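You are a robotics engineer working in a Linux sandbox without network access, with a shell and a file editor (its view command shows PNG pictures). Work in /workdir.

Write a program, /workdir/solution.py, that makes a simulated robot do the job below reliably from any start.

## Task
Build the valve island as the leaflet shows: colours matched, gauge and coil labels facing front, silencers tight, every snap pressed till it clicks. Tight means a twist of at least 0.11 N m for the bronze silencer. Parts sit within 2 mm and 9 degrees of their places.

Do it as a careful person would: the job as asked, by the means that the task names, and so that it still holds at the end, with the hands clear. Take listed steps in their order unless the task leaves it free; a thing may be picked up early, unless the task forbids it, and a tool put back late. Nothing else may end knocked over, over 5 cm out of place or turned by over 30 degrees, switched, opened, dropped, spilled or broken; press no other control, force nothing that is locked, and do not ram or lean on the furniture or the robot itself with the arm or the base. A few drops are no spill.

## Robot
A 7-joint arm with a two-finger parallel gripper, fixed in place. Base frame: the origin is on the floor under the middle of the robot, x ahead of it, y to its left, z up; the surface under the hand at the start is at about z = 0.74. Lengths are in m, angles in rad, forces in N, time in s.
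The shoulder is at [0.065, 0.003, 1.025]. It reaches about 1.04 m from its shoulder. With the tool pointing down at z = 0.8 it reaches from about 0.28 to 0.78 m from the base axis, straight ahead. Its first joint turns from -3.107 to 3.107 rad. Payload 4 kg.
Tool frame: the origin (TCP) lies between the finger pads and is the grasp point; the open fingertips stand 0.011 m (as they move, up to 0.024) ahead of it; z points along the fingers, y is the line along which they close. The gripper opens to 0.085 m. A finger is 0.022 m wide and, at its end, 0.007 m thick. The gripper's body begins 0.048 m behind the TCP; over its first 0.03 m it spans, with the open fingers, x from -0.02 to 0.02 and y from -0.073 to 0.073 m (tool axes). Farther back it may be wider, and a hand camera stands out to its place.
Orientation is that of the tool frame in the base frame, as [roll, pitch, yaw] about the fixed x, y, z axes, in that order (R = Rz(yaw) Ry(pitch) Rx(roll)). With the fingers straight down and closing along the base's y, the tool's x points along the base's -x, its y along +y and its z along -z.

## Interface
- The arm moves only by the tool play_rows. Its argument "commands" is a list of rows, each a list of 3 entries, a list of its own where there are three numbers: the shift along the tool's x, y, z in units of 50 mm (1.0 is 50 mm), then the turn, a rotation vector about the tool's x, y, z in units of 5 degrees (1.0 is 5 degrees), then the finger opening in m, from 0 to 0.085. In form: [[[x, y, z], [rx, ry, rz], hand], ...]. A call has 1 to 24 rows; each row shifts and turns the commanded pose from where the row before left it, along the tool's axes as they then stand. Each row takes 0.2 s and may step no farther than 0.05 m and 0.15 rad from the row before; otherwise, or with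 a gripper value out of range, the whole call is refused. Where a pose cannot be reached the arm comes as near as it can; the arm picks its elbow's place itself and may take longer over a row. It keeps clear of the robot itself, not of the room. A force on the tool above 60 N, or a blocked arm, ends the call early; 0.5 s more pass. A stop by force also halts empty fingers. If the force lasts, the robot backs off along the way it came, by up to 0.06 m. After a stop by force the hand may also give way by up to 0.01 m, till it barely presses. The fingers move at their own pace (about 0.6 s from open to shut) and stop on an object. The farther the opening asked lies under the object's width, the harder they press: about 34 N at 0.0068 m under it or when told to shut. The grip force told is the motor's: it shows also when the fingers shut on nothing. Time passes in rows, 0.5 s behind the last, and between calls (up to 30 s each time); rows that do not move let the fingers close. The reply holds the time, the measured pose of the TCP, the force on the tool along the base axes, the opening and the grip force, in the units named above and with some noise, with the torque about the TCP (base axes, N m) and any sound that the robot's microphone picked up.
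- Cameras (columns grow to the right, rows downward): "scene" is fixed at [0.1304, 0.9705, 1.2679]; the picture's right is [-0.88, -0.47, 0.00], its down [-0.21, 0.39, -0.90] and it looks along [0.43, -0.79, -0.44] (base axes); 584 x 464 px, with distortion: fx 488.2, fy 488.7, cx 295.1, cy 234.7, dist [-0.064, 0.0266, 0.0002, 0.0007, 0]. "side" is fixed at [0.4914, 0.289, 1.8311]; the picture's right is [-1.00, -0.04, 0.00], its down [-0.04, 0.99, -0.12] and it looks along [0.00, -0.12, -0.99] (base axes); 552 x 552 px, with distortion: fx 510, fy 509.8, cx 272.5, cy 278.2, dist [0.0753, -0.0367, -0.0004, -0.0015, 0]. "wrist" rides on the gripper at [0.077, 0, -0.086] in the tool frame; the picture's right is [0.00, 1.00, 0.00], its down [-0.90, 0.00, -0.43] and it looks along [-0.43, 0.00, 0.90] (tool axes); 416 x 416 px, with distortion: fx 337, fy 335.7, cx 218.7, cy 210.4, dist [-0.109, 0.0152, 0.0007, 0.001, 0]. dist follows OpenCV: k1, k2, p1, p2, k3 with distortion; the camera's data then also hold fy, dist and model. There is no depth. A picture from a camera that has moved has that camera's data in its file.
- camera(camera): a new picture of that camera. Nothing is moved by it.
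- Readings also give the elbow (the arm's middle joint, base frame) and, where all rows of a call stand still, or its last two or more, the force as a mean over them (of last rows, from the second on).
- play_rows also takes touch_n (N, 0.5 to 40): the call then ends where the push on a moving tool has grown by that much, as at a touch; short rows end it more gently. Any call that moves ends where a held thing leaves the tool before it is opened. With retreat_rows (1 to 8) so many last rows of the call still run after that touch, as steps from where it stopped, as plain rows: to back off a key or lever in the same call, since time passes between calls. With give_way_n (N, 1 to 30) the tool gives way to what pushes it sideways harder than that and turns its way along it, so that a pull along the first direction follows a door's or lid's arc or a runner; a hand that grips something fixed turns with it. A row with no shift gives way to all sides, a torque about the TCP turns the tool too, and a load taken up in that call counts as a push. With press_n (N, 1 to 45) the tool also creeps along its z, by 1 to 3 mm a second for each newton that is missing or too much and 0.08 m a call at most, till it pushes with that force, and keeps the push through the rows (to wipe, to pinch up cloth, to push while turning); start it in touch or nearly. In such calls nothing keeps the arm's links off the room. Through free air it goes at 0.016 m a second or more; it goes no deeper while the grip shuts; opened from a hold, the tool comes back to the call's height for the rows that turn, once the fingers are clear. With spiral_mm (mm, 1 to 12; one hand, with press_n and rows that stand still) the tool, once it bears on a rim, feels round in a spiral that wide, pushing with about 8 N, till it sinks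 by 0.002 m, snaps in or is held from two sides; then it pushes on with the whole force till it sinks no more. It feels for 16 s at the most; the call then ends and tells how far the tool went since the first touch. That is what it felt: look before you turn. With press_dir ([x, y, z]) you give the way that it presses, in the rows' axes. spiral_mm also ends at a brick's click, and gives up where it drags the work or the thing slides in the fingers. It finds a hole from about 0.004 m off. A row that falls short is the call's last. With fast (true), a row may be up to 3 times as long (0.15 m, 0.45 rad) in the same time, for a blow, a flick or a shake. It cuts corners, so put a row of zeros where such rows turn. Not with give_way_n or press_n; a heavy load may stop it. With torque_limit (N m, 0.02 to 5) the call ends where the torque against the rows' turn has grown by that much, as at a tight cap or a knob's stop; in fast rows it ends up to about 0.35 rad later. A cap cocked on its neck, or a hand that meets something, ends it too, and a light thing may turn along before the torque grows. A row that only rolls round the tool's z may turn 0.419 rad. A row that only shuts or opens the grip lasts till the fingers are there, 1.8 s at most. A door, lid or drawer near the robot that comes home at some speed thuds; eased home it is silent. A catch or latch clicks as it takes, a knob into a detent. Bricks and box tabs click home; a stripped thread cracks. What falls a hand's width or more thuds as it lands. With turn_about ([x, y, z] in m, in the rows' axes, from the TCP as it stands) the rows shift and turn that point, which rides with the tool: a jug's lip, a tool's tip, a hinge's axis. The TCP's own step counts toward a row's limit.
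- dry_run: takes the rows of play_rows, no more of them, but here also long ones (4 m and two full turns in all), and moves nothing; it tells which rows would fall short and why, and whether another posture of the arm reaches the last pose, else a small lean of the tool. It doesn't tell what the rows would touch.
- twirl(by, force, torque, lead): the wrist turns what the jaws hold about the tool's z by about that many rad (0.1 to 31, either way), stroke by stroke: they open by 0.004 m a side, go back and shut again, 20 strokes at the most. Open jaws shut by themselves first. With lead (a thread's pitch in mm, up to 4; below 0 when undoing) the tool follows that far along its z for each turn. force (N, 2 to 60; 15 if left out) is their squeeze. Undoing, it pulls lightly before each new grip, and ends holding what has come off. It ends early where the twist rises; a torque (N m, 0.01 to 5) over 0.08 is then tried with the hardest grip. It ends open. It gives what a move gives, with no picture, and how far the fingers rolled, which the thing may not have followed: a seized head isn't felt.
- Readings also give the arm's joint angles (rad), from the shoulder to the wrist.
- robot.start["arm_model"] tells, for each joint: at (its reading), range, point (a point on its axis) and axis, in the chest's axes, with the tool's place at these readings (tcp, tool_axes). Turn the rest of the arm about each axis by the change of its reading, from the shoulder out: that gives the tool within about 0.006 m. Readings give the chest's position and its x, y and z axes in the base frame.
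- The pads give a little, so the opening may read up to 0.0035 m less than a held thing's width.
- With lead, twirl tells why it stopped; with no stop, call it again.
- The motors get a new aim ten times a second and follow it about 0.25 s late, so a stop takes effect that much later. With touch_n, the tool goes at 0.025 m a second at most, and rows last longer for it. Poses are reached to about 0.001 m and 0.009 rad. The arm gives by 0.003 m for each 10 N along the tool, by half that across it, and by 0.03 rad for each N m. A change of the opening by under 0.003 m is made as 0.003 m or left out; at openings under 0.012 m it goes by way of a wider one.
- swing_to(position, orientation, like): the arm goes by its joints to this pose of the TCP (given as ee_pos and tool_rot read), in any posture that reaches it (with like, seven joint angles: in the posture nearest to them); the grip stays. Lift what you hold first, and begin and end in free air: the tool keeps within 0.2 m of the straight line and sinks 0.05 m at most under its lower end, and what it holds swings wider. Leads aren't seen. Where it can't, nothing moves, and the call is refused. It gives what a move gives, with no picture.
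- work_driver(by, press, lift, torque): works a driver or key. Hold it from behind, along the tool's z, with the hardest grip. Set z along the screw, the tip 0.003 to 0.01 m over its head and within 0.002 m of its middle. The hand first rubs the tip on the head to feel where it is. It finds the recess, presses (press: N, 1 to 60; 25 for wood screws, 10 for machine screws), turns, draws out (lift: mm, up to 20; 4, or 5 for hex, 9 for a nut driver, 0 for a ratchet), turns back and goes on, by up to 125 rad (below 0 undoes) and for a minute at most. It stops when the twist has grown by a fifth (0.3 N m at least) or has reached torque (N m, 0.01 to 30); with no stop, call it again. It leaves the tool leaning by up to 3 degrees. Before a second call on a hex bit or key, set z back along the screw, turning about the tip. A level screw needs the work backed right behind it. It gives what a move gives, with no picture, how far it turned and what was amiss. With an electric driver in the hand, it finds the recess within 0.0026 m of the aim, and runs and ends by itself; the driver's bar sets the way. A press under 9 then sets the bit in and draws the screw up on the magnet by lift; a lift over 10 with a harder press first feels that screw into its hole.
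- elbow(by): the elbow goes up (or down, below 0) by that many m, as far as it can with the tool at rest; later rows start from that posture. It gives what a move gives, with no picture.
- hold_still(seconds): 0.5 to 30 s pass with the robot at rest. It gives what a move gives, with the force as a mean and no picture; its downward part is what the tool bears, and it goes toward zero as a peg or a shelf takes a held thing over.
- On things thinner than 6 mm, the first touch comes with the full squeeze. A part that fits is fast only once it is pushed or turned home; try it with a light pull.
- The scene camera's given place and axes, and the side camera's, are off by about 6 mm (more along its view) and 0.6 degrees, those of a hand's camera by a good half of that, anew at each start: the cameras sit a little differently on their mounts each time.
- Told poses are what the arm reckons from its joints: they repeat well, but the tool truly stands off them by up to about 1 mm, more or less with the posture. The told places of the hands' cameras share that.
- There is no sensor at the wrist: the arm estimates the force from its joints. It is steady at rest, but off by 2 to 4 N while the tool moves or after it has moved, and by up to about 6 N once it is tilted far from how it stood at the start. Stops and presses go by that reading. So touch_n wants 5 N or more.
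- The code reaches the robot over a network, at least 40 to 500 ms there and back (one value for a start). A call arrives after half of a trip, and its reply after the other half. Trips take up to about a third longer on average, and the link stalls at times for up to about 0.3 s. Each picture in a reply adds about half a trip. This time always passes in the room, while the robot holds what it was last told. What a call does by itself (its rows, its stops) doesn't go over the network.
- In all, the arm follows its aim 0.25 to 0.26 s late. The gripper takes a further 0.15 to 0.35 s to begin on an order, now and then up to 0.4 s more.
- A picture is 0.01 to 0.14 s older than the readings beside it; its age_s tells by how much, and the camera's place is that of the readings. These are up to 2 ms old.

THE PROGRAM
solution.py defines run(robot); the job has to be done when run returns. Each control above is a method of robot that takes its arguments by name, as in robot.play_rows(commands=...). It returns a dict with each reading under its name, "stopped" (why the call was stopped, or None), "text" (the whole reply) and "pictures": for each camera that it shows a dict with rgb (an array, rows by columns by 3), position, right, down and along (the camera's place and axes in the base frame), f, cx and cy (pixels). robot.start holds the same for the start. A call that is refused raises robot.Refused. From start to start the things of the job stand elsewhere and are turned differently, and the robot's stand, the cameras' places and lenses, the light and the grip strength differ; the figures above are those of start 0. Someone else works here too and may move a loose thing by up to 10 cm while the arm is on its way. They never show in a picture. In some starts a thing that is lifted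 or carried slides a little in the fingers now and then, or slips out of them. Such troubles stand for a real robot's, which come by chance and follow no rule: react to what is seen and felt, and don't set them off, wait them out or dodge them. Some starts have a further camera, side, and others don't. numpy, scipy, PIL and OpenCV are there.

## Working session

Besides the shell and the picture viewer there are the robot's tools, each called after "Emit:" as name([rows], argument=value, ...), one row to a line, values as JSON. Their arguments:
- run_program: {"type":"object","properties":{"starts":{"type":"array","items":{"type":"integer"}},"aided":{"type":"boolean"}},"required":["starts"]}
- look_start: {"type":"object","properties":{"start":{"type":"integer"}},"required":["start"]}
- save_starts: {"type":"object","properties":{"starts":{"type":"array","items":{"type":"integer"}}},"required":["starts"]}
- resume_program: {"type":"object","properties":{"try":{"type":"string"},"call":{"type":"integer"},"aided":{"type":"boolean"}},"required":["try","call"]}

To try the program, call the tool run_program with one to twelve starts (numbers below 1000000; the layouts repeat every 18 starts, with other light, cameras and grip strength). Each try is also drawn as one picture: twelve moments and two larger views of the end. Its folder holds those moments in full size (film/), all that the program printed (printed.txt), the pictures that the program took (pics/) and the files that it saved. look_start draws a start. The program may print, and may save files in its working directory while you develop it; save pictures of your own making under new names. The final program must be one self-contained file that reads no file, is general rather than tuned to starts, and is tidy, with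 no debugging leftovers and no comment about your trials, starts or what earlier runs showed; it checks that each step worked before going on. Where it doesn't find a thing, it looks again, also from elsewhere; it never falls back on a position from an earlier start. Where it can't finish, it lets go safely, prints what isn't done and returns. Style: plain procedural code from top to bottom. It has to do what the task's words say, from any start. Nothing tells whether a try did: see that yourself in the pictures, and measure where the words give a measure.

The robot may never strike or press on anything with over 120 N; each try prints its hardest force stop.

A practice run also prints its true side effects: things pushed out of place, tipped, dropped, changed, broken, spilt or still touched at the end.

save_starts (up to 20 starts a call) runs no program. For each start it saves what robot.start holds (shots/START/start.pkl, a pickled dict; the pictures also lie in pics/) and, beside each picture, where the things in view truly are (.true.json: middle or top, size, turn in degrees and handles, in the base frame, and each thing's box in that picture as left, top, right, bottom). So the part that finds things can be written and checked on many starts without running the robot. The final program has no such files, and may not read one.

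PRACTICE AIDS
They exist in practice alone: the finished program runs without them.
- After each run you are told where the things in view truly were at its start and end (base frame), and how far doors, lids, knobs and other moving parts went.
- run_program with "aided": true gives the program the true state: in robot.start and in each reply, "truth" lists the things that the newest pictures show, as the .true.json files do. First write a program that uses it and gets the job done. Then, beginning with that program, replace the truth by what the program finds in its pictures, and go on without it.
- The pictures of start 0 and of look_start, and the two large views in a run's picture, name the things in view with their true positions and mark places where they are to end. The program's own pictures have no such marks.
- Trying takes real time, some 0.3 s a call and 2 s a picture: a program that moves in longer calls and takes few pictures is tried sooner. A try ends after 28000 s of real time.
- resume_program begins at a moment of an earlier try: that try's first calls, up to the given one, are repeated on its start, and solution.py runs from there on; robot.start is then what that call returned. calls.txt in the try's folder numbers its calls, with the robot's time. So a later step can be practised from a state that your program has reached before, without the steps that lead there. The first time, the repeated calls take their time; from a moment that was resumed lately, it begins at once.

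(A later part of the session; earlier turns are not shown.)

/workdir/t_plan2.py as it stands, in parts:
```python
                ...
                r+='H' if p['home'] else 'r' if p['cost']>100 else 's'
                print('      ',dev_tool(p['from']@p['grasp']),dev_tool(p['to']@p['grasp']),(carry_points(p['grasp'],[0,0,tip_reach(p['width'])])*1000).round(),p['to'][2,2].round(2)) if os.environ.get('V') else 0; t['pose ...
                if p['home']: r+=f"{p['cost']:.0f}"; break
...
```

```bash
cd /workdir && cat src/d_vision.py src/e_arm.py src/dev.py; cat build.py; cat t_plan.py
```

```text
# ---------------------------------------------------------------- pictures

def make_view(picture):
    """A picture with its lens and the camera's told pose."""
    told = np.eye(4)
    told[:3, :3] = Rotation.from_matrix(np.array([picture[k] for k in ("right", "down", "along")]).T).as_matrix()
    told[:3, 3] = picture["position"]
    lens = np.array([[picture["f"], 0, picture["cx"]], [0, picture.get("fy", picture["f"]), picture["cy"]], [0, 0, 1]])
    rgb = cv2.GaussianBlur(np.asarray(picture["rgb"], np.float32), (0, 0), 0.7)
    return {"rgb": rgb, "colour": rgb / np.median(rgb[::4, ::4], (0, 1)), "lens": lens, "told": told, "pose": told,
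            "dist": np.array(picture.get("dist", [0] * 5), float), "hand": []}


def project(view, points, camera=None):
    """The pixels of points of the base frame."""
    camera = view["pose"] if camera is None else camera
    local = (points - camera[:3, 3]) @ camera[:3, :3]
    depth = np.maximum(local[..., 2], 1e-3)
    x, y = np.clip(local[..., 0] / depth, -1.3, 1.3), np.clip(local[..., 1] / depth, -1.3, 1.3)
    k1, k2, p1, p2, k3 = view["dist"]
    r2 = np.minimum(x * x + y * y, 1.3)
    radial = 1 + r2 * (k1 + r2 * (k2 + r2 * k3))
    u = x * radial + 2 * p1 * x * y + p2 * (r2 + 2 * x * x)
    v = y * radial + p1 * (r2 + 2 * y * y) + 2 * p2 * x * y
    lens = view["lens"]
    return np.stack([lens[0, 0] * u + lens[0, 2], lens[1, 1] * v + lens[1, 2]], -1)


def rays_of(view, pixels):
    flat = cv2.undistortPointsIter(np.array(pixels, float).reshape(-1, 1, 2), view["lens"], view["dist"], None, None,
                                   (cv2.TERM_CRITERIA_COUNT, 12, 0)).reshape(-1, 2)
    return unit(np.c_[flat, np.ones(len(flat))]) @ view["pose"][:3, :3].T


def on_level(view, pixels, height):
    """Where the rays of pixels meet a level plane."""
    rays, eye = rays_of(view, pixels), view["pose"][:3, 3]
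    return eye + rays * ((height - eye[2]) / np.minimum(rays[:, 2], -0.05))[:, None]


def inside_picture(view, pixels, margin):
    rows, columns = view["rgb"].shape[:2]
    return np.all((pixels > margin) & (pixels < np.array([columns, rows]) - 1 - margin), -1)


def sample(image, pixels):
    """The image at pixels given as an array of n x m x 2."""
    return cv2.remap(image, pixels.astype(np.float32), None, cv2.INTER_LINEAR, borderMode=cv2.BORDER_REPLICATE)


def shaded(paint, normal):
    """The colour, relative to the bench top, that a face of this paint and normal should have."""
    up = np.clip(normal[..., 2:], 0, 1)
    return PAINT_SIDE[paint] + up * (PAINT_TOP[paint] - PAINT_SIDE[paint])


def edge_marks(view, thing, others, reach):
    """Finds the thing's edges in the picture, within reach pixels of where its pose puts them."""
    s, a, eye = thing["shape"], thing["pose"], view["pose"][:3, 3]
    towards = carry_points(inverse(a), eye) - s["edge"]
    left, right = np.sum(towards * s["edge_left"], 1) > 0, np.sum(towards * s["edge_right"], 1) > 0
    points = carry_points(a, s["edge"])
    pixels = project(view, points)
    index = np.flatnonzero(np.where(s["edge_smooth"], left != right, left | right) & inside_picture(view, pixels, 4))
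    if len(index) == 0:
        return None
    points, pixels = points[index], pixels[index]
    along = (project(view, points + 0.1 * MM * s["edge_along"][index] @ a[:3, :3].T) - pixels) / (0.1 * MM)
    across = unit(along)[:, ::-1] * [-1, 1]
    rays = np.vstack([unit(points - eye), rays_of(view, pixels - across), rays_of(view, pixels + across)])
    depth, paint, normal = cast([thing] + others + view["hand"], eye, rays)
    colour = shaded(paint, normal).reshape(3, -1, 3)
    step = colour[2] - colour[1]
    contrast = np.linalg.norm(step, axis=1)
    keep = (depth[:len(index)] > np.linalg.norm(points - eye, axis=1) - 0.3 * MM) & (contrast > 0.12)
    for shift in (-2.5, 2.5):
        keep &= cast(view["hand"], eye, rays_of(view, pixels + shift * across))[0] > np.linalg.norm(points - eye, axis=1)
    if not keep.any():
        return None
    length = (np.linalg.norm(along, axis=1) * s["edge_length"][index])[keep]
    index, pixels, across, step, contrast = index[keep], pixels[keep], across[keep], step[keep], contrast[keep]
    offsets = np.arange(-reach - 1.5, reach + 1.6, 0.5)
    line = pixels[:, None] + offsets[None, :, None] * across[:, None]
    aside = (across[:, ::-1] * [1, -1] * np.minimum(length / 3, 1.5)[:, None])[:, None]
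    profile = sum(sample(view["colour"], line + k * aside) for k in (-1, 0, 1)) / 3
    profile = np.einsum("nmc,nc->nm", profile, step / contrast[:, None])
    slope, offsets = (profile[:, 4:] - profile[:, :-4]) / 2, offsets[2:-2]
    inner = slope[:, 1:-1]
    peak = (inner >= slope[:, :-2]) & (inner > slope[:, 2:]) & (inner > np.maximum(0.015, 0.05 * contrast)[:, None])
    merit = np.sqrt(np.clip(inner / (0.25 * contrast[:, None]), 0, 1)) * np.exp(-0.5 * (offsets[1:-1] / reach) ** 2)
    best = (merit * peak).argmax(1) + 1
    rows = np.arange(len(best))
    found = peak[rows, best - 1]
    before, here, after = slope[rows, best - 1], slope[rows, best], slope[rows, best + 1]
    offset = offsets[best] + 0.25 * (before - after) / np.minimum(before - 2 * here + after, -1e-6)
    offset = np.where(found, offset, 0)
    share = np.minimum(length, 6) / 6
    return {"view": view, "index": index, "points": s["edge"][index], "across": across, "offset": offset,
            "goal": np.sum(pixels * across, 1) + offset, "found": found, "share": share * np.minimum(contrast / 0.5, 1),
            "weight": found * share * np.clip(here / 0.08, 0, 1) ** 2}


def mark_errors(marks, a, camera=None):
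    """How many pixels the edges of a thing at pose a lie beside their marks."""
    return np.sum(project(marks["view"], carry_points(a, marks["points"]), camera) * marks["across"], 1) - marks["goal"]


def settle(errors, weight, spread, start, tolerance):
    """Robust least squares: parameters that are drawn to 0 with their spread and make the errors small."""
    x = start.copy()
    probes = np.eye(len(x)) * 1e-5
    base = errors(x)
    slopes = np.stack([(errors(x + p) - base) / 1e-5 for p in probes], 1)
    change = np.zeros(len(x))
    for width in (3 * tolerance, 2 * tolerance, tolerance, tolerance, tolerance):
        miss = base + slopes @ change
        w = weight / (1 + (miss / width) ** 2) ** 2 / 0.7 ** 2
        change = -np.linalg.solve(slopes.T @ (slopes * w[:, None]) + np.diag(spread ** -2.0),
                                  slopes.T @ (w * base) + x / spread ** 2)
    return x + change


def refine(thing, views, others, spread, frame=None, reaches=(6, 4, 2.5, 1.5)):
    """Moves the thing until its edges lie on those of the pictures; returns the share of edges that do.

    spread tells how far it may shift along and turn about the axes of frame."""
    first = thing["pose"]
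    frame = placed(np.eye(4) if frame is None else frame, carry_points(first, thing["shape"]["middle"]))
    within = inverse(frame) @ first
    x, agreement = np.zeros(6), 0.0
    for reach in reaches:
        marks = [m for m in (edge_marks(v, thing, others, reach) for v in views) if m]
        if not marks:
            return 0.0

        def errors(y):
            return np.concatenate([mark_errors(m, frame @ pose(y[:3], y[3:]) @ within) for m in marks])

        weight, share, found = (np.concatenate([m[k] for m in marks]) for k in ("weight", "share", "found"))
        x = settle(errors, weight, np.array(spread), x, max(0.8, reach / 3))
        thing["pose"] = frame @ pose(x[:3], x[3:]) @ within
        agreement = np.sum(share * (found & (np.abs(errors(x)) < 1.0))) / np.sum(share)
    return agreement


# ---------------------------------------------------------------- the arm

STATE = {}
CAMERA_ON_TOOL = pose([0.077, 0, -0.087], [0, -0.4445, 0]) @ pose(turn=[0, 0, 90 * DEG])


class Trouble(Exception):
    """A step did not work; it may be tried again."""


def listen(reply):
    heard = str(reply.get("heard"))
    STATE["clicks"] += "snap" in heard or "click" in heard
    STATE["pops"] += "pop" in heard


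def take_reading(reply):
    """Notes what the robot tells, and raises Trouble if the fingers have lost their part."""
    STATE["tool"] = pose(reply["ee_pos"], Rotation.from_euler("xyz", reply["tool_rot"]).as_rotvec())
    STATE["width"] = reply["width"]
    listen(reply)
    dev_reading(reply)  #DEV
    held = STATE["held"]
    if held and reply["width"] < held["width"] - 6.5 * MM:
        held.update(last=STATE["tool"][:3, 3], fallen=True)
        STATE["held"] = None
        raise Trouble("it slipped out of the fingers")
    return reply


def measure_arm(start):
    """Takes the shoulder's place and the lengths of the arm's parts from the robot's own data."""
    model = start["arm_model"]
    points = np.array(model["point"])
    chest = np.array(start["chest position"])
    STATE["shoulder"] = chest + np.array(start["chest axes"]).T @ np.array([*points[0, :2], points[1, 2]])
    STATE["lengths"] = [np.linalg.norm(a - b) for a, b in
                        [(points[1], points[3]), (points[3], points[5]), (points[5], np.array(model["tcp"]))]]


def tool_pose(position, heading, lean=0.0):
    """Fingers down with the camera's side towards heading; lean swings the fingertips to that side."""
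    return pose(position, [0, 0, heading]) @ pose(turn=[0, -lean, 0]) @ pose(turn=[np.pi, 0, 0])


def heading_of(tool):
    return np.arctan2(tool[0, 1], -tool[1, 1])


def bearing_of(point):
    return np.arctan2(*(point[:2] - STATE["shoulder"][:2])[::-1])


def posture_for(tool):
    """The joint angles with the elbow straight up, or None if the wrist is out of reach."""
    upper, fore, hand = STATE["lengths"]
    wrist = tool[:3, 3] - hand * tool[:3, 2] - STATE["shoulder"]
    span = np.linalg.norm(wrist)
    if not 0.27 < span < upper + fore - 0.012:
        return None
    bearing = np.arctan2(wrist[1], wrist[0])
    elbow = np.arccos((span ** 2 - upper ** 2 - fore ** 2) / (2 * upper * fore))
    shoulder = np.arccos(wrist[2] / span) - np.arctan2(fore * np.sin(elbow), upper + fore * np.cos(elbow))
    forearm = pose(turn=[0, 0, bearing]) @ pose(turn=[0, shoulder + elbow, 0])
    local = forearm[:3, :3].T @ tool[:3, :3]
    roll = np.arctan2(local[1, 2], local[0, 2])
    roll = wrapped(2 * roll) / 2
    local = pose(turn=[0, 0, -roll])[:3, :3] @ local
    bend = np.arctan2(local[0, 2], local[2, 2])
    return np.array([bearing, shoulder, 0, elbow, roll, bend, np.arctan2(-local[1, 0], -local[1, 1])])


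def in_reach(tool):
    joints = posture_for(tool)
    return (joints is not None and 0.2 < joints[5] < 1.95 and abs(joints[6]) < 2.85
            and abs(wrapped(heading_of(tool) - bearing_of(tool[:3, 3]))) < 2.85)


def rows_through(poses, opening, step=0.045, turn=0.14):
    """The rows that take the tool in straight lines from where it is through the poses."""
    rows, here = [], STATE["tool"]
    for goal in poses:
        shift, rotation = goal[:3, 3] - here[:3, 3], turn_of(inverse(here) @ goal)
        n = max(1, int(np.ceil(max(np.linalg.norm(shift) / step, np.linalg.norm(rotation) / turn))))
        for k in range(n):
            axes = (here @ pose(turn=rotation * k / n))[:3, :3]
            rows.append([(shift @ axes / n / 0.05).tolist(), (rotation / n / (5 * DEG)).tolist(), opening])
        here = goal
    return rows


def still_rows(count):
    return [[[0, 0, 0], [0, 0, 0], STATE["opening"]]] * count


def play(rows, **options):
    """Plays the rows, 24 to a call, until one of the calls is stopped."""
    for k in range(0, len(rows), 24):
        reply = take_reading(STATE["robot"].play_rows(commands=rows[k:k + 24], **options))
        if reply["stopped"]:
            break
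    return reply


def move(*poses, step=0.045, turn=0.14, **options):
    return play(rows_through(poses, STATE["opening"], step, turn), **options)


def move_exactly(goal):
    """The joints stick a little, so the last of the way is made up in small corrections."""
    for _ in range(4):
        if np.linalg.norm((STATE["tool"] - goal)[:2, 3]) > 0.3 * MM:
            play(rows_through([goal], STATE["opening"], 0.015) + still_rows(1))


def lower_to(goal, force=8, step=5 * MM):
    """Goes down to the goal unless something is touched before; returns how far above it the tool ends."""
    move(goal, step=step, touch_n=force)
    return STATE["tool"][2, 3] - goal[2, 3]


def press_down(force, rows=6, slant=0.33, **options):
    """Pushes straight down. The arm bends outward under a load, so it has to creep on a slant towards the shoulder."""
    inward = unit((STATE["shoulder"] - STATE["tool"][:3, 3]) * [1, 1, 0])
    way = unit(slant * inward - UP) @ STATE["tool"][:3, :3]
    return play(still_rows(rows), press_n=force, press_dir=way.tolist(), **options)


def sink(force):
    """Lets the tool sink under a light push until something bears it."""
    for _ in range(5):
        height = STATE["tool"][2, 3]
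        press_down(force, 5, slant=0)
        if height - STATE["tool"][2, 3] < 1 * MM:
            return


def set_fingers(opening):
    STATE["opening"] = float(np.clip(opening, 0, FULL_OPENING))
    return play(still_rows(3))


def swing_to(goal):
    """Goes through free air to a pose, in the posture that the plans assume."""
    angles = Rotation.from_matrix(goal[:3, :3]).as_euler("xyz")
    like = posture_for(goal) * [1, 1, 1, 1, -1, 1, -1]
    take_reading(STATE["robot"].swing_to(position=goal[:3, 3].tolist(), orientation=angles.tolist(), like=like.tolist()))


def tool_for_view(target, heading, lean, distance):
    """The tool's pose from which the camera looks straight at the target."""
    tool = tool_pose([0, 0, 0], heading, lean)
    return placed(tool, target - carry_points(tool @ STATE["camera"], [0, 0, distance]))


import pickle, time  #DEV
DEV = {"n": 0, "tag": "", "t0": time.time(), "truth": {}}  #DEV
def dev_reading(r):  #DEV
    DEV["reply"] = r  #DEV
    if r.get("heard") or (r.get("stopped") and "changed by as much as was asked" not in r["stopped"]): log("   .", r.get("heard") or "", (r.get("stopped") or "")[:150], "w", r["width"], r["ee_pos"])  #DEV
def dev_keep(picture, view):  #DEV
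    DEV["n"] += 1; view["n"] = DEV["n"]  #DEV
    world = {k: (t["pose"], t["sure"], t["fixed"], t["fallen"]) for k, t in STATE.get("things", {}).items()}  #DEV
    pickle.dump(dict(picture=picture, tool=view["tool"], width=STATE["width"], camera=STATE["camera"], truth=DEV.get("cam", {}).get("truth"), world=world, held=(STATE["held"]["name"], STATE["held"].get("in_hand")) if STATE.get("held") else None, bench=STATE.get("bench"), t=DEV["reply"]["t"], joints=DEV["reply"].get("joint angles")), open(f"v{DEV['n']:03d}.pkl", "wb"))  #DEV
def log(*a):  #DEV
    with np.printoptions(suppress=True, precision=4, linewidth=200):  #DEV
        print(f"[{DEV['reply']['t']:.0f}s v{DEV['n']}]", *a, file=DEV.setdefault("f", open("log.txt", "a")), flush=True)  #DEV
def tell(tag, goal=None):  #DEV
    r = DEV["reply"]  #DEV
    skip = ("t", "ee_pos", "tool_rot", "ft_force", "ft_torque", "width", "finger_force", "joint angles", "elbow", "chest position", "chest axes", "text", "pictures", "truth", "joints allow a turn about the tool's z of", "mean force", "heard")  #DEV
    log("   ", tag, ((STATE["tool"] - goal)[:3, 3] / MM).round(1) if goal is not None else "", "F", np.round(r["ft_force"]), "w", round(r["width"] / MM, 1), r["finger_force"], {k: v for k, v in r.items() if k not in skip and not k.startswith("stopped") and v is not None} or "", "stop" if r.get("stopped") else "")  #DEV
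def ecs(t): return "e/c/s " + " ".join(f"{t[k]:.2f}" for k in ("edges", "colours", "seen"))  #DEV
def dev_accept(thing, t):  #DEV
    log("  found", thing["name"], middle_of(t), "up", t["pose"][2, :3].round(2), "yaw", round(np.arctan2(t["pose"][1, 0], t["pose"][0, 0]) / DEG), ecs(t))  #DEV
def dev_lost(thing, t):  #DEV
    log("  lost", thing["name"], middle_of(t), ecs(t))  #DEV
def dev_tool(a): return f"h{heading_of(a) / DEG:.0f} l{np.arcsin(np.clip(a[2, 0], -1, 1)) / DEG:.0f}"  #DEV
def dev_plan(thing, p):  #DEV
    tip = carry_points(p["grasp"], [0, 0, tip_reach(p["width"])]) / MM  #DEV
    log("  plan", thing["name"], middle_of(thing), f"cost {p['cost']:.1f} w{p['width'] / MM:.0f} tip", tip.round(), dev_tool(p["from"] @ p["grasp"]), f"o{p['opening'] / MM:.0f} ->", "home" if p["home"] else (p["to"][:3, 3].round(2), p["to"][2, :3].round(1)), dev_tool(p["to"] @ p["grasp"]), f"o{p['release'] / MM:.0f}")  #DEV
def dev_grip(thing, trial, view, edges, alls):  #DEV
    a = inverse(view["tool"]) @ trial["pose"]; m = thing["shape"]["middle"]  #DEV
    log("  grip", round(edges, 2), ((carry_points(a, m) - carry_points(thing["in_hand"], m)) / MM).round(1), (turn_of(a @ inverse(thing["in_hand"])) / DEG).round(1), "w", STATE["width"], np.round(alls, 2))  #DEV
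def dev_check(thing, t):  #DEV
    log("  check", ecs(t), ((middle_of(t) - middle_of(thing)) / MM).round(1), (turn_of(t["pose"] @ inverse(thing["pose"])) / DEG).round(1))  #DEV
import sys,re
def build(parts,dev=True):
    t=''.join(open('/workdir/src/'+p+'.py').read() for p in parts)
    if not dev: t=''.join(l for l in t.splitlines(True) if '#DEV' not in l)
    return t
BASE=['a_head','a2_paint','b_solid','c_kit','d_vision']
ALL=BASE+['e_arm','f_world','g_plan','dev','h_job']
if __name__=='__main__':
    open('/workdir/solution.py','w').write(build(ALL+sys.argv[2:],sys.argv[1]=='dev'))
exec(open('/workdir/t_det.py').read().split("if __name__")[0])
_d=open('/workdir/src/dev.py').read()
exec(_d[_d.index('def dev_tool'):_d.index('def dev_grip')])
def world(n):
    """from saved detection"""
    st=pickle.load(open(f'/workdir/shots/{n%18}/start.pkl','rb'))
    STATE.update(opening=FULL_OPENING, camera=CAMERA_ON_TOOL, things=list_things(), held=None, bench=0.74, pictures=11,clicks=0,tool=tool_pose([.45,0,.95],0))
    measure_arm(st)
    for k,p in pickle.load(open(f'/tmp/world{n}.pkl','rb')).items(): STATE['things'][k].update(pose=p,sure=p is not None)
    STATE['bench']=STATE['things']['rail']['pose'][2,3]
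def dry(n):
    world(n)
    for step in leaflet_steps():
        todo=list(step)
        for k,seat in enumerate(todo):
            t=choose_part(seat); ok=True
            for _ in range(4):
                t0=time.time()
                try: p=plan_move(t,on_rail(*seat['place']))
                except Trouble as e: print('  FAIL',t['name'],e); ok=False; todo+=[seat]*(k<len(step)); break
                if p['cost']>float(os.environ.get('TH',2.5)) or not p['home']: print(f'{time.time()-t0:.1f}s',end=''); dev_plan(t,p)
                t['pose']=p['to']; STATE['tool']=p['to']@p['grasp']
                if p['home']: break
            if ok: t['pose']=on_rail(*seat['place']); t['fixed']=True
if __name__=='__main__':
    for n in map(int,sys.argv[1:]): print('==',n); dry(n)
```

```bash
cd /workdir && cat src/f_world.py
```

```text
# ---------------------------------------------------------------- what lies where

DOWN, TOP, LEFT, RIGHT, FRONT, BACK = (0, 0, -1), (0, 0, 1), (-1, 0, 0), (1, 0, 0), (0, -1, 0), (0, 1, 0)

# rests: the sides on which a thing may lie; usual: how many of them are tried unless it has fallen.
# stops: the sides on which it may be set down to be taken anew; one that needs a holder then stands in its seat.
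# stand: the height of its lowest point over the bench when it stands upright in a holder.
# grips: the axis along which the fingers close, the width there, the points to hold, how far the tips pass them, a cost.
# entry: the height over its seat at which a part first meets the island; sits: where it stays before it is pushed.
# push: the forces that are tried to take it home; crown: where the fingertips can press on it.
KINDS = {
    "valve": {"rests": [DOWN, LEFT, RIGHT, BACK, FRONT, (0, -0.92, 0.39), (0, 0.47, 0.88)], "usual": 3,
              "stops": [DOWN, LEFT, RIGHT, BACK], "round": False,
              "grips": [(0, 28, [(0, 8, 19), (0, 16, 24), (0, 0, 17), (0, -14, 16)], 9, 0), (1, 64, [(0, 0, 14)], 9, 0.3),
                        (2, 38, [(0, 16, 19)], 9, 0.6)],
              "entry": 8.5, "sits": 1.5, "push": (24, 33), "crown": (0, 8, 38)},
    "plate": {"rests": [DOWN, TOP, LEFT, RIGHT], "usual": 1, "stops": [DOWN, LEFT, RIGHT], "round": False,
              "grips": [(0, 28, [(0, 0, 10), (0, 12, 10), (0, -12, 10)], 7, 0), (1, 64, [(0, 0, 9.5)], 6, 0.3),
                        (2, 17, [(0, 0, 8.5)], 9, 0.6)],
              "entry": 8.5, "sits": 1.5, "push": (24, 33), "crown": (0, 0, 17)},
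    "coil": {"rests": [DOWN, TOP, LEFT, RIGHT, BACK, FRONT], "usual": 1, "stops": [DOWN, TOP, LEFT, RIGHT, BACK], "round": False,
             "grips": [(0, 24, [(0, 0, 16), (0, 0, 22)], 9, 0), (1, 36, [(0, -5, 14), (0, -5, 21)], 6, 0.3),
                       (2, 28, [(0, 0, 14)], 9, 0.6)],
             "entry": 35, "sits": 0, "push": ()},
    "cap": {"rests": [DOWN, TOP, FRONT], "usual": 1, "stops": [DOWN, (0, -0.5, -0.87), FRONT, (0, -0.91, 0.42)], "round": True,
            "grips": [(0, 17, [(0, 0, 8), (0, 0, 5)], 6, 0)],
            "entry": 7.5, "sits": 1.5, "push": (14, 21), "crown": (0, 0, 13.8)},
    "silencer": {"rests": [DOWN, FRONT, TOP], "usual": 1, "stops": [FRONT], "stand": 16, "round": True,
                 "grips": [(0, 20, [(0, 0, 29), (0, 0, 23)], 9, 0)],
                 "entry": 8, "sits": 5.3, "push": ()},
    "gauge": {"rests": [DOWN, BACK, FRONT, (0.94, 0, -0.33), (-0.94, 0, -0.33)], "usual": 1, "stops": [BACK, FRONT, DOWN],
              "stand": 7, "round": False,
              "grips": [(0, 40, [(0, 0, 31)], 9, 0), (1, 24, [(0, 0, 31)], 9, 3)],
              "entry": 17, "sits": 1.5, "push": (21, 30), "crown": (0, 0, 51)},
    "fitting": {"rests": [FRONT, TOP], "usual": 1, "stops": [FRONT, TOP], "round": True,
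                "grips": [(0, 18.5, [(0, 0, 12)], 9, 0)],
                "entry": 17, "sits": 5.5, "push": (21, 30), "crown": (0, 0, 28)},
    "holder": {"rests": [DOWN], "usual": 1, "round": False},
}

# The parts that only their labels tell the way round of: the label's frame, and its lines with width, foot and top in mm.
LABELS = {"plate": (pose([0, 0, 17 * MM]), [("SPARE", 20, -2.3, 2.3)]),
          "coil": (pose([0, -22.8 * MM, 14 * MM], [90 * DEG, 0, 0]), [("24 V", 12.4, 0.4, 5), ("DC", 8.8, -5.3, -0.7)])}


def list_things():
    """Everything of the job, large things first; none has a pose until it is seen."""
    listed = [("rail", "rail", "alloy", rail_shape()), ("leaflet", "leaflet", "white", leaflet_shape())]
    listed += [(f"{c} valve", "valve", c, valve_shape(c)) for c in COLOURS]
    listed += [(f"holder {k}", "holder", "white", holder_shape()) for k in (1, 2)]
    listed += [(f"silencer {k}", "silencer", "bronze", silencer_shape()) for k in (1, 2)]
    listed += [("gauge", "gauge", "black", gauge_shape()), ("blanking plate", "plate", "black", plate_shape())]
    listed += [(f"coil {k}", "coil", "black", coil_shape()) for k in (1, 2, 3, 4)]
    listed += [("fitting", "fitting", "white", fitting_shape())]
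    listed += [(f"{c} cap", "cap", c, cap_shape(c)) for c in COLOURS]
    return {name: {"name": name, "kind": kind, "paint": paint, "shape": s, "pose": None, "sure": False,
                   "fixed": kind not in KINDS, "fallen": False, "unread": False, "last": None, "seen_at": 0, "misses": []}
            for name, kind, paint, s in listed}


def known(*but):
    """The things whose place is sure, but for the given ones."""
    return [t for t in STATE["things"].values() if t["sure"] and all(t["name"] != b["name"] for b in but)]


def middle_of(thing):
    return carry_points(thing["pose"], thing["shape"]["middle"])


def on_rail(x, y, z):
    return STATE["things"]["rail"]["pose"] @ pose(np.array([x, y, z]) * MM)


def resting(s, side, heading, place):
    """The pose of a shape that lies on one side, with its middle over the place."""
    tip = Rotation.align_vectors([DOWN], [side])[0].as_rotvec()
    a = pose(turn=[0, 0, heading]) @ pose(turn=tip)
    offset = carry_points(a, s["middle"])
    offset[2] = carry_points(a, s["corners"])[:, 2].min()
    return placed(a, place - offset)


def on_work_area(points):
    """Whether points lie on the part of the bench where the kit can be."""
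    local = carry_points(inverse(on_rail(0, 0, 0)), points)
    return ((np.abs(local[..., 0]) < 0.64) & (local[..., 1] < 0.33) & (points[..., 0] > 0.235)
            & (np.linalg.norm(points[..., :2] - STATE["shoulder"][:2], axis=-1) < 0.98))


GRID = 4


def grid_rays(view):
    rows, columns = view["rgb"].shape[:2]
    pixels = np.stack(np.meshgrid(np.arange(0, columns, GRID), np.arange(0, rows, GRID)), -1) + (GRID - 1) / 2
    return pixels, rays_of(view, pixels)


def cover_of(view, things, like=None):
    """The pixels that the things cover, with a margin; given a paint, only those where they look like it."""
    pixels, rays = grid_rays(view)
    parts = [cast(things, view["pose"][:3, 3], bundle) for bundle in np.array_split(rays, 8)]
    depth, paint, normal = (np.concatenate(column) for column in zip(*parts))
    hit = np.isfinite(depth)
    if like:
        hit &= np.abs(np.log(shaded(paint, normal)[:, None] / PAINTS[like])).max(2).min(1) < 0.55
    hit = cv2.resize(hit.reshape(pixels.shape[:2]).astype(np.uint8), view["rgb"].shape[1::-1], interpolation=cv2.INTER_NEAREST)
    return cv2.dilate(hit, np.ones((7, 7), np.uint8)) > 0


def weigh_colours(view):
    """Rates each pixel from -100 to 100 for each paint, as a face that looks sideways and as one that looks up."""
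    pixels, _ = grid_rays(view)
    size = view["rgb"].shape[1::-1]
    view["area"] = np.ones(size[::-1], bool)
    if STATE["things"]["rail"]["sure"]:
        area = on_work_area(on_level(view, pixels, STATE["bench"])).reshape(pixels.shape[:2])
        view["area"] = cv2.resize(area.astype(np.uint8), size, interpolation=cv2.INTER_NEAREST) > 0
    bare = view["area"] & ~cover_of(view, view["hand"] + known())
    if bare.mean() < 0.03:
        bare[:] = True
    colour = view["rgb"] / np.median(view["rgb"][bare], 0)
    view["colour"] = colour.astype(np.float32)
    tint = (colour - colour.mean(2, keepdims=True)) / (colour.sum(2, keepdims=True) + 0.3)
    strength = np.linalg.norm(tint, axis=2)
    level = np.log(colour.mean(2) + 0.02).astype(np.float32)
    shade = np.zeros_like(level)
    for band in (0.35, 0.2):
        bench = (bare & (strength < 0.05) & (np.abs(level - shade) < band)).astype(np.float32)
        total, share = (cv2.resize(cv2.GaussianBlur(m[::GRID, ::GRID], (0, 0), 7), size) for m in (bench * level, bench))
        shade = total / (share + 0.01)
    level = level - shade
    coloured = np.clip((strength - 0.07) / 0.03, 0, 1)
    gains = np.zeros((len(PAINTS), 2, *level.shape), np.int8)
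    for k, faces in enumerate(zip(PAINT_SIDE, PAINT_TOP)):
        for up, paint in enumerate(faces):
            own = (paint - paint.mean()) / (paint.sum() + 0.3)
            if np.linalg.norm(own) > 0.1:
                along = tint @ unit(own)
                gain = np.clip(np.minimum((along - 0.075) / 0.04, (along / (strength + 1e-6) - 0.88) / 0.05), -1, 1)
            else:
                expected = np.log(paint.mean())
                beyond = np.sign(expected) * level - min(abs(expected) / 3, 0.35)
                gain = np.clip(beyond / 0.12, -1, 1) * min(1, abs(expected) / 0.7) * (1 - coloured) - coloured
            gains[k, up] = np.round(100 * gain)
    view["gains"] = gains


def take_view():
    """A picture of the hand camera, taken at rest."""
    take_reading(STATE["robot"].hold_still(seconds=0.5))
    reply = STATE["robot"].camera(camera="wrist")
    listen(reply)
    STATE["pictures"] += 1
    DEV["cam"] = reply  #DEV
    picture = reply["pictures"]["wrist"]
    view = make_view(picture)
    view["tool"] = STATE["tool"]
    view["pose"] = view["tool"] @ STATE["camera"]
    view["hand"] = [{"shape": hand_shape(STATE["width"]), "pose": view["tool"]}]
    dev_keep(picture, view)  #DEV
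    weigh_colours(view)
    return view


def visible_skin(thing, view, others, most=400):
    """Points of the thing's skin that the camera sees: their places, areas and ratings, and the share seen."""
    s, a, eye = thing["shape"], thing["pose"], view["pose"][:3, 3]
    points, normals = carry_points(a, s["skin"]), s["skin_normal"] @ a[:3, :3].T
    facing = np.sum(unit(eye - points) * normals, 1)
    index = np.flatnonzero(facing > 0.1)
    stride = 1 + len(index) // most
    index = index[::stride]
    rays, distance = unit(points[index] - eye), np.linalg.norm(points[index] - eye, axis=1)
    own = cast([thing], eye, rays)[0] > distance - 0.03 * MM
    index, rays, distance = index[own], rays[own], distance[own]
    area = s["skin_area"][index] * facing[index] * stride
    seen = inside_picture(view, project(view, points[index]), 2) & (cast(others, eye, rays)[0] > distance - 1 * MM)
    index = index[seen]
    return points[index], area[seen], (s["skin_paint"][index], (normals[index, 2] > 0.5).astype(int)), area[seen].sum() / max(area.sum(), 1e-12)


def gains_at(view, gains, face, points):
    pixels = project(view, points)
    inside = inside_picture(view, pixels, 0)
    column, row = np.where(inside[..., None], pixels + 0.5, 0).astype(int).T
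    return gains[face[0], face[1], row.T, column.T] * inside / 100


def in_sight(thing, view):
    return inside_picture(view, project(view, middle_of(thing)), -0.5 * thing["shape"]["radius"] * view["lens"][0, 0]
                          / np.linalg.norm(middle_of(thing) - view["pose"][:3, 3]))


def colour_match(thing, views, others):
    """How well the pictures have the thing's colours, from -1 to 1, and the largest share of it that one shows."""
    gain, total, best = 0.0, 1e-9, 0.0
    for view in views:
        points, area, face, share = visible_skin(thing, view, view["hand"] + others)
        level = np.abs(np.log(np.where(face[1][:, None], PAINT_TOP[face[0]], PAINT_SIDE[face[0]]))).max(1)
        gain += np.sum(area * gains_at(view, view["gains"], face, points))
        total += np.sum(area * np.minimum(level / 0.7, 1))
        best = max(best, share)
    return gain / total, best


FLAT = [6 * MM, 6 * MM, 0.02 * MM, 1e-4, 1e-4, 0.15]
SEATED = [1.2 * MM, 1.2 * MM, 3 * MM, 0.05, 0.05, 0.1]
FREE = [5 * MM, 5 * MM, 5 * MM, 0.2, 0.2, 0.2]


def neighbours(thing, reach=0.12):
    centre = middle_of(thing)
    return [t for t in known(thing) if np.linalg.norm(middle_of(t) - centre) < t["shape"]["radius"] + reach]


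def clearest_first(views, thing, others):
    return sorted(views, key=lambda v: -visible_skin(thing, v, v["hand"] + others, 60)[3] ** 2
                  / np.linalg.norm(v["pose"][:3, 3] - middle_of(thing)))


def assess(thing, at, views, spread=FLAT):
    """Fits the thing to the pictures from a first pose, and rates the fit by edges and colours."""
    trial = dict(thing, pose=at)
    others = neighbours(trial)
    views = [v for v in views if in_sight(trial, v)]
    if len(views) > 3:
        views = clearest_first(views, trial, others)[:3]
    trial["edges"] = refine(trial, views, others, spread, reaches=(5, 3, 1.5) if spread is FLAT else (10, 6, 3, 1.5))
    trial["colours"], trial["seen"] = colour_match(trial, views, others)
    trial["merit"] = trial["edges"] + trial["colours"]
    return trial


def is_convincing(trial):
    return trial["seen"] > 0.45 and trial["edges"] > 0.5 and trial["colours"] > 0.3 and trial["merit"] > 1.1


def collides(trial):
    """Whether a thing at this pose would lie within another."""
    points = carry_points(trial["pose"], trial["shape"]["skin"] - 2.5 * MM * trial["shape"]["skin_normal"])
    return any(np.mean(distance_to(t["shape"], carry_points(inverse(t["pose"]), points)) < 0) > 0.05
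               for t in neighbours(trial, trial["shape"]["radius"]) if "stand" not in KINDS[trial["kind"]] or t["kind"] != "holder")


def guesses_at(thing, view, pixel, level):
    """The most likely poses of a thing that lies on a level and shows at a pixel."""
    s, kind, gains = thing["shape"], KINDS[thing["kind"]], view["gains"] * view["free"]
    steps = np.linspace(-1, 1, 13) * min(0.85 * s["radius"], 25 * MM)
    shifts = np.array([(x, y, 0) for x in steps for y in steps])
    guesses = []
    for side in kind["rests"] if thing["fallen"] else kind["rests"][:kind["usual"]]:
        height = carry_points(resting(s, side, 0, np.zeros(3)), s["middle"])[2]
        stand = kind.get("stand", 0) * MM * (side == DOWN)
        place = on_level(view, [pixel], level + stand + 1.3 * height)[0] - 1.3 * height * UP
        headings = [0] if kind["round"] and side in (DOWN, TOP) else np.arange(24) * 15 * DEG
        scored = []
        for heading in headings:
            a = resting(s, side, heading, place)
            points, area, face, _ = visible_skin({"shape": s, "pose": a}, view, [], 200)
            score = gains_at(view, gains, face, points + shifts[:, None]) @ area
            scored.append((score.max(), pose(shifts[score.argmax()]) @ a))
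        guesses += [g for k, g in enumerate(scored) if g[0] >= max(scored[k - 1][0], scored[(k + 1) % len(scored)][0])]
    guesses.sort(key=lambda g: -g[0])
    return [a for score, a in guesses[:5] if score > max(0, 0.6 * guesses[0][0])]


def blobs_of(view, paint, free, level):
    """Patches of a paint among the free pixels: their area in square metres, their middle pixel and their place."""
    gain = view["gains"][PAINT_INDEX[paint]]
    patch = ((gain[1] > 30) & free).astype(np.uint8)
    count, _, stats, centres = cv2.connectedComponentsWithStats(cv2.morphologyEx(patch, cv2.MORPH_OPEN, np.ones((3, 3))))
    if count < 2:
        return []
    places = on_level(view, centres[1:], level)
    areas = stats[1:, 4] * (np.linalg.norm(places - view["pose"][:3, 3], axis=1) / view["lens"][0, 0]) ** 2
    return [b for b in zip(areas, centres[1:], places) if b[0] > 40 * MM ** 2]


def find_rail(views):
    """The rail is known by its red and its blue label, four stations apart; returns whether it was found."""
    rail, level = STATE["things"]["rail"], STATE["bench"] + RAIL_TOP * MM
    red, blue = ([b[2] for v in views for b in blobs_of(v, c, ~cover_of(v, v["hand"]), level) if b[0] < 900 * MM ** 2]
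                 for c in ("red", "blue"))
    best = (0.3, None)
    for a, b in [(a, b) for a in red for b in blue if abs(np.linalg.norm(a - b) - 0.184) < 0.012]:
        guess = pose((a + b) / 2, [0, 0, np.arctan2(*(b - a)[1::-1])]) @ pose([0, 40 * MM, -RAIL_TOP * MM])
        best = max(best, (colour_match(dict(rail, pose=guess), views, [])[0], guess), key=lambda g: g[0])
    rail["pose"], rail["sure"] = best[1], best[1] is not None
    if rail["sure"]:
        refine(rail, [v for v in views if in_sight(rail, v)], [], FLAT, reaches=(8, 5, 3))
    return rail["sure"]


def calibrate(views):
    """Finds the camera's true place on the tool and the rail's pose from views of the rail; returns whether they suffice."""
    rail, marks = STATE["things"]["rail"], []
    for view in views:
        trial = dict(rail)
        if refine(trial, [view], [], [8 * MM] * 3 + [0.015] * 3, reaches=(12, 8, 5, 3, 2)) > 0.5:
            marks.append(edge_marks(view, trial, [], 1.5))
    if len(marks) < 4:
        return False
    first = rail["pose"]

    def unpack(x):
        return CAMERA_ON_TOOL @ pose(x[:3], x[3:6]), pose(x[6:9]) @ first @ pose(turn=[0, 0, x[9]])

    def errors(x):
        camera, a = unpack(x)
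        return np.concatenate([mark_errors(m, pose(x[10 + 3 * k:13 + 3 * k]) @ a, m["view"]["tool"] @ camera)
                               for k, m in enumerate(marks)])

    spread = np.array([4 * MM] * 3 + [0.008] * 3 + [20 * MM] * 3 + [0.1] + [0.03 * MM] * 3 * len(marks))
    x = np.zeros(len(spread))
    for tolerance in (10, 3, 1, 1):
        x = settle(errors, np.concatenate([m["weight"] for m in marks]), spread, x, tolerance)
    STATE["camera"], rail["pose"] = unpack(x)
    STATE["bench"] = rail["pose"][2, 3]
    log("cal", len(marks), x[:6], rail["pose"][:3, 3], turn_of(rail["pose"]) / DEG, np.median(np.abs(errors(x))))  #DEV
    return True


def find_leaflet(views):
    """The leaflet stands behind the rail: a white strip with bare bench before it and at its ends."""
    leaflet = STATE["things"]["leaflet"]
    strip = np.arange(-205, 206, 10)
    white = [(x, 0.57 * z - 1, z) for x in strip for z in (6, 12)] + [(x, 0.57 * z, z) for x in (-204, 204) for z in range(20, 90, 6)]
    bare = [(x, y, 0) for x in strip for y in (-6, -14)] + [(x, 0.57 * z, z) for x in (-222, 222) for z in range(20, 90, 6)]
    points, sign = np.array(white + bare) * MM, np.array([1] * len(white) + [-1] * len(bare))
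    shifts = np.array([(x, y, 0) for x in np.arange(-350, 351, 14) for y in np.arange(130, 381, 7)]) * MM
    maps = [(v, v["gains"] * ~cover_of(v, v["hand"] + known(leaflet))) for v in views]
    best = (-np.inf, None)
    for heading in np.arange(-24, 25, 2) * DEG:
        spread = carry_points(on_rail(0, 0, 0), carry_points(pose(turn=[0, 0, heading]), points) + shifts[:, None])
        score = sum(gains_at(v, gains, (PAINT_INDEX["white"], 1), spread) @ sign for v, gains in maps)
        best = max(best, (score.max(), on_rail(0, 0, 0) @ pose(shifts[score.argmax()], [0, 0, heading])), key=lambda g: g[0])
    leaflet["pose"], leaflet["sure"] = best[1], True
    refine(leaflet, views, known(leaflet), FLAT, reaches=(8, 5, 3))


def accept(trial):
    """Takes a fit as the pose of a thing that was looked for."""
    thing = STATE["things"][trial["name"]]
    dev_accept(thing, trial)  #DEV
    thing.update(pose=trial["pose"], sure=True, seen_at=STATE["pictures"],
                 unread=thing["kind"] == "plate" or thing["kind"] == "coil" and thing["fallen"])


def claim_patches(views, wanted, paint):
    """Gives the patches of a paint that no known thing explains to the wanted things that fit them."""
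    tried = []
    for view in views:
        view["free"] = view["area"] & ~cover_of(view, view["hand"] + known())
    while any(t["paint"] == paint for t in wanted):
        blobs = [(k, *b) for k, v in enumerate(views) for b in blobs_of(v, paint, v["free"], STATE["bench"] + 15 * MM)]
        blobs = [b for b in blobs if sum(np.linalg.norm(b[3] - p) < 12 * MM for _, p in tried) < 2
                 and all(k != b[0] or np.linalg.norm(b[3] - p) > 5 * MM for k, p in tried)]
        if not blobs or len(tried) > 30:
            return
        k, area, pixel, place = max(blobs, key=lambda b: b[1])
        tried.append((k, place))
        near = [t for t in wanted if t["paint"] == paint and t["shape"]["radius"] ** 2 > area / 5
                and (not t["sure"] or np.linalg.norm(middle_of(t) - place) < 0.14)]
        near = {t["kind"]: t for t in sorted(near, key=lambda t: (not t["sure"], t["fallen"]))}
        trials = [assess(t, a, views) for t in near.values() for a in guesses_at(t, views[k], pixel, STATE["bench"])]
        if trials and 0.9 < max(t["merit"] for t in trials) < 1.6:
            rough = max(trials, key=lambda t: t["merit"])
            view = clearest_first(views, rough, neighbours(rough))[0]
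            trials += [assess(rough, a, views) for a in guesses_at(rough, view, project(view, middle_of(rough)), STATE["bench"])]
        trials = [t for t in trials if is_convincing(t) and (not t["sure"] or t["seen"] > 0.8 and t["merit"] > 1.4) and not collides(t)]
        if trials:
            best = max(trials, key=lambda t: t["merit"] + 10 * t["shape"]["radius"])
            accept(best)
            wanted[:] = [t for t in wanted if t["name"] != best["name"]]
            for view in views:
                view["free"] &= ~cover_of(view, [best])


def lose(thing, fallen=False):
    thing.update(last=middle_of(thing), pose=None, sure=False, fallen=thing["fallen"] or fallen)


def update_world(views):
    """Confirms the loose things that the pictures should show, and looks for those that are missing or may have moved."""
    wanted = []
    for thing in [t for t in STATE["things"].values() if not t["fixed"]]:
        if thing["pose"] is not None and any(in_sight(thing, v) for v in views):
            trial = assess(thing, thing["pose"], views)
            if is_convincing(trial):
                thing.update(pose=trial["pose"] if trial["seen"] > 0.7 else thing["pose"], sure=True, seen_at=STATE["pictures"])
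                continue
            if trial["seen"] > 0.6:
                dev_lost(thing, trial)  #DEV
                thing["sure"] = False
                if trial["colours"] < -0.3:
                    lose(thing)
        wanted.append(thing)
    for paint in ["bronze"] + COLOURS + ["black", "white"]:
        claim_patches(views, wanted, paint)


def levels_under(view, pixel, heights):
    """The heights of the surfaces on which a thing that shows at a pixel may lie."""
    places = np.vstack([on_level(view, [pixel], STATE["bench"] + z * MM) for z in range(8, 104, 6)])
    x, y = cells_of(places).T
    gap = places[:, 2] - heights[y, x]
    return STATE["bench"] + 6 * MM * np.unique(np.round((heights[y, x] - STATE["bench"])[(gap > 0) & (gap < 30 * MM)] / (6 * MM)))


def find_fallen(thing, views):
    """Looks for a part in any pose, also on top of other things, where the pictures have its colour and nothing known has."""
    paint = "blue" if thing["kind"] == "fitting" else thing["paint"]
    thing["fallen"], heights, blobs, trials = True, height_map(1, thing), [], []
    for view in views:
        view["free"] = view["area"] & ~cover_of(view, view["hand"]) & ~cover_of(view, known(), paint)
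        blobs += [(view, *blob) for blob in blobs_of(view, paint, view["free"], STATE["bench"] + 15 * MM)]
    for view, _, pixel, _ in sorted(blobs, key=lambda b: -b[1])[:6]:
        for level in levels_under(view, pixel, heights):
            for guess in guesses_at(thing, view, pixel, level):
                trial = assess(thing, guess, views, FREE)
                if trial["merit"] > 0.4:
                    trials.append(assess(thing, trial["pose"], views, FREE))
        trials = [t for t in trials if is_convincing(t) and not collides(t)]
        if any(t["merit"] > 1.5 for t in trials):
            break
    if trials:
        accept(max(trials, key=lambda t: t["merit"]))


def tell_from_twins(thing, views):
    """A coil looks much the same when it is turned, and a cap when it is turned over: takes the pose that fits best."""
    twins = []
    if thing["kind"] == "coil" and not thing["fallen"]:
        twins = [pose(turn=[0, 0, k * 90 * DEG]) for k in range(4)]
    if thing["kind"] == "cap" and thing["fallen"]:
        twins = [pose(), pose(2 * thing["shape"]["middle"], [np.pi, 0, 0])]
    if twins:
        trials = [assess(thing, thing["pose"] @ twin, views) for twin in twins]
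        log("  twins", np.round([t["merit"] for t in trials], 2))  #DEV
        thing["pose"] = max(trials, key=lambda t: t["merit"])["pose"]


def read_label(thing, view):
    """Turns a part's pose round if its label reads upside down; returns whether the label was legible."""
    frame, lines = LABELS[thing["kind"]]
    text = np.zeros((120, 200), np.float32)
    for words, width, low, high in lines:
        letters = np.zeros((200, 600), np.uint8)
        cv2.putText(letters, words, (10, 150), cv2.FONT_HERSHEY_SIMPLEX, 4, 255, 14)
        left, top, columns, rows = cv2.boundingRect(letters)
        patch = text[round(60 - 8 * high):round(60 - 8 * low), round(100 - 4 * width):round(100 + 4 * width)]
        patch[:] = cv2.resize(letters[top:top + rows, left:left + columns], patch.shape[::-1], interpolation=cv2.INTER_AREA)
    left, top, columns, rows = cv2.boundingRect(text.astype(np.uint8))
    text = cv2.Sobel(cv2.GaussianBlur(text, (0, 0), 3), cv2.CV_32F, 1, 0)[top - 4:top + rows + 4, left - 4:left + columns + 4]
    x, y = np.meshgrid(np.arange(-columns / 2 - 14, columns / 2 + 14), np.arange(rows / 2 + 16, -rows / 2 - 16, -1))
    points, poses, scores = np.stack([x, y, 0 * x], -1) * MM / 8, [], []
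    for turn in (0, np.pi):
        label = thing["pose"] @ frame @ pose(turn=[0, 0, turn])
        ink = -sample(view["rgb"], project(view, carry_points(label, points))).mean(2)
        poses.append(label @ inverse(frame))
        scores.append(cv2.matchTemplate(cv2.Sobel(ink, cv2.CV_32F, 1, 0), text, cv2.TM_CCOEFF_NORMED).max())
    facing = unit(view["pose"][:3, 3] - label[:3, 3]) @ label[:3, 2]
    DEV["label"] = (facing, np.linalg.norm(view["pose"][:3, 3] - label[:3, 3]), scores)  #DEV
    log("  label", round(facing, 2), np.round(scores, 2))  #DEV
    legible = facing > 0.3 and max(scores) > 0.35 and np.ptp(scores) > 0.15
    if legible:
        thing["pose"] = poses[np.argmax(scores)]
    return legible
```

```bash
cd /workdir && python - <<'E'
s=open('t_plan2.py').read()
s=s.replace("key=lambda r:-p['to'][2,:3]@r)","key=lambda r:np.array([0,-np.hypot(*p['to'][2,:2]),-p['to'][2,2]])@r)")
open('t_plan2.py','w').write(s)
E
(V=1 REP=2 python t_plan2.py 12 1 "red cap" > /tmp/a1.txt 2>&1 &  python t_plan.py 1 2 6 12 > /tmp/a2.txt 2>&1 & python t_det.py 2 6 8 > /tmp/a3.txt 2>&1 & wait); cat /tmp/a1.txt; cat /tmp/a2.txt | cut -c1-170; tail -30 /tmp/a3.txt | cut -c1-200; nproc
```

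```text
       h19 l-0 h30 l0 [ 0. -0.  2.] 1.0
       h11 l-0 h30 l0 [ 0. -0.  2.] 1.0
red cap (0, 0, -1) ['H1(2s)', 'H1(2s)']
       h-17 l-30 h-45 l35 [0. 0. 5.] -0.42
       h-45 l30 h-45 l-30 [0. 0. 5.] 0.87
       h15 l-0 h30 l0 [ 0. -0.  2.] 1.0
       h-20 l-30 h-45 l35 [0. 0. 5.] -0.42
       h-45 l30 h-45 l-30 [0. 0. 5.] 0.87
       h15 l-0 h30 l0 [ 0. -0.  2.] 1.0
red cap (0, 0, 1) ['ssH1(62s)', 'ssH1(46s)']
       h29 l-0 h-45 l-0 [0. 6. 8.] 0.0
       h-45 l30 h-45 l-30 [0. 0. 5.] 0.87
       h15 l-0 h30 l0 [ 0. -0.  2.] 1.0
       h73 l30 h-45 l-30 [0. 0. 5.] 0.87
       h15 l-0 h30 l0 [ 0. -0.  2.] 1.0
red cap (0, -1, 0) ['ssH1(36s)', 'sH1(19s)']
== 1
6.5s  plan fitting [ 0.5899 -0.0798  0.7494] cost 7.9 w18 tip [ 0.  0. 12.] h-38 l-30 o30 -> home h60 l60 o30
== 2
3.3s  plan red valve [0.8095 0.3889 0.7701] cost 8.9 w28 tip [ 0. 12. 15.] h-15 l45 o37 -> (array([0.48, 0.23, 0.74]), array([0., 0., 1.])) h90 l45 o40
4.2s  plan green valve [ 0.6454 -0.1344  0.7545] cost 11.6 w38 tip [-9. 16. 19.] h100 l0 o50 -> (array([ 0.59, -0.16,  0.75]), array([1., 0., 0.])) h-45 l-0 o50
4.0s  plan green valve [ 0.5675 -0.1848  0.7545] cost 6.6 w64 tip [-1.  0. 11.] h45 l60 o76 -> home h-90 l-30 o76
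3.9s  plan fitting [0.734  0.0547 0.7499] cost 11.3 w18 tip [ 0.  6. 12.] h-6 l0 o30 -> (array([0.48, 0.22, 0.75]), array([ 0., -1.,  0.])) h90 l0 o30
5.0s  plan fitting [0.4839 0.2252 0.7499] cost 6.8 w18 tip [ 0.  0. 12.] h90 l-45 o30 -> home h45 l45 o30
== 6
3.6s  plan red valve [0.6452 0.4875 0.7541] cost 12.1 w64 tip [-9.  0. 16.] h94 l15 o76 -> (array([0.4 , 0.18, 0.75]), array([1., 0., 0.])) h-45 l15 o76
4.5s  plan red valve [0.4253 0.1627 0.7541] cost 7.4 w64 tip [-1.  0. 11.] h135 l60 o76 -> home h-90 l-30 o76
2.8s  plan green valve [ 0.637  -0.084   0.7541] cost 11.4 w38 tip [-9. 16. 19.] h54 l0 o50 -> (array([ 0.46, -0.27,  0.75]), array([1., 0., 0.])) h-45 l-0 o50
3.6s  plan green valve [ 0.4381 -0.2955  0.7541] cost 6.8 w64 tip [-1.  0. 11.] h45 l60 o76 -> home h-90 l-30 o76
5.3s  plan fitting [0.5233 0.0303 0.7495] cost 101.9 w18 tip [-1. -7.  8.] h-0 l0 o56 -> (array([ 0.52, -0.14,  0.75]), array([-0.,  1., -0.])) h-21 l0 o56
2.9s  plan fitting [ 0.5199 -0.1455  0.7493] cost 8.1 w18 tip [ 0.  0. 12.] h38 l30 o30 -> home h-75 l-60 o30
== 12
2.4s  plan red valve [0.7262 0.5158 0.7546] cost 13.4 w64 tip [-5.  0. 17.] h37 l30 o76 -> (array([0.38, 0.36, 0.75]), array([1., 0., 0.])) h135 l30 o76
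2.6s  plan red valve [0.3556 0.3782 0.7546] cost 7.3 w64 tip [-1.  0. 11.] h-45 l60 o76 -> home h-90 l-30 o76
2.4s  plan blue valve [ 0.6986 -0.1361  0.7546] cost 11.5 w64 tip [-9.  0. 14.] h26 l-0 o76 -> (array([ 0.51, -0.15,  0.75]), array([1., 0., 0.])) h-90 l0 o76
2.6s  plan blue valve [ 0.5051 -0.1798  0.7546] cost 7.2 w64 tip [-1.  0. 11.] h90 l60 o76 -> home h-90 l-30 o76
2.4s  plan fitting [0.7632 0.0965 0.75  ] cost 8.1 w18 tip [ 0.  0. 12.] h58 l30 o30 -> home h-75 l-60 o30
0.1s  plan gauge [ 0.7653 -0.0309  0.7816] cost 2.5 w40 tip [ 0.  2. 22.] h0 l15 o52 -> home h-0 l15 o47
== 2 3.3 8.8 16.1 leaflet [0.09  0.222 0.   ] 7.0
    green valve d=[0.4 0.6 0.5] dyaw=0 tilt=90 (0.63, 0.92, 1.0)
    holder 1 [0.765 0.3   0.753] (0.79, 0.79, 0.81)
    holder 2 [ 0.765 -0.1    0.753] (0.83, 0.74, 0.89)
    fitting [0.734 0.055 0.75 ] (0.77, 0.78, 1.0)
== 6 3.4 7.8 19.6 leaflet [-0.064  0.207  0.   ] 9.2
    red valve d=[1.2 0.5 0.1] dyaw=0 tilt=90 (0.85, 0.85, 1.0)
    green valve d=[ 1.  -0.   0.1] dyaw=0 tilt=90 (0.73, 0.94, 1.0)
    holder 1 [0.716 0.35  0.752] (0.82, 0.83, 0.8)
    holder 2 [ 0.715 -0.05   0.752] (0.81, 0.75, 0.84)
    fitting [0.523 0.03  0.75 ] (0.78, 0.65, 1.0)
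== 8 3.4 8.1 20.0 leaflet [0.07  0.217 0.   ] -2.2
    holder 1 [0.716 0.449 0.752] (0.82, 0.81, 0.81)
    holder 2 [0.715 0.049 0.752] (0.84, 0.84, 0.81)
    fitting [0.751 0.224 0.749] (0.88, 0.71, 1.0)
2
```

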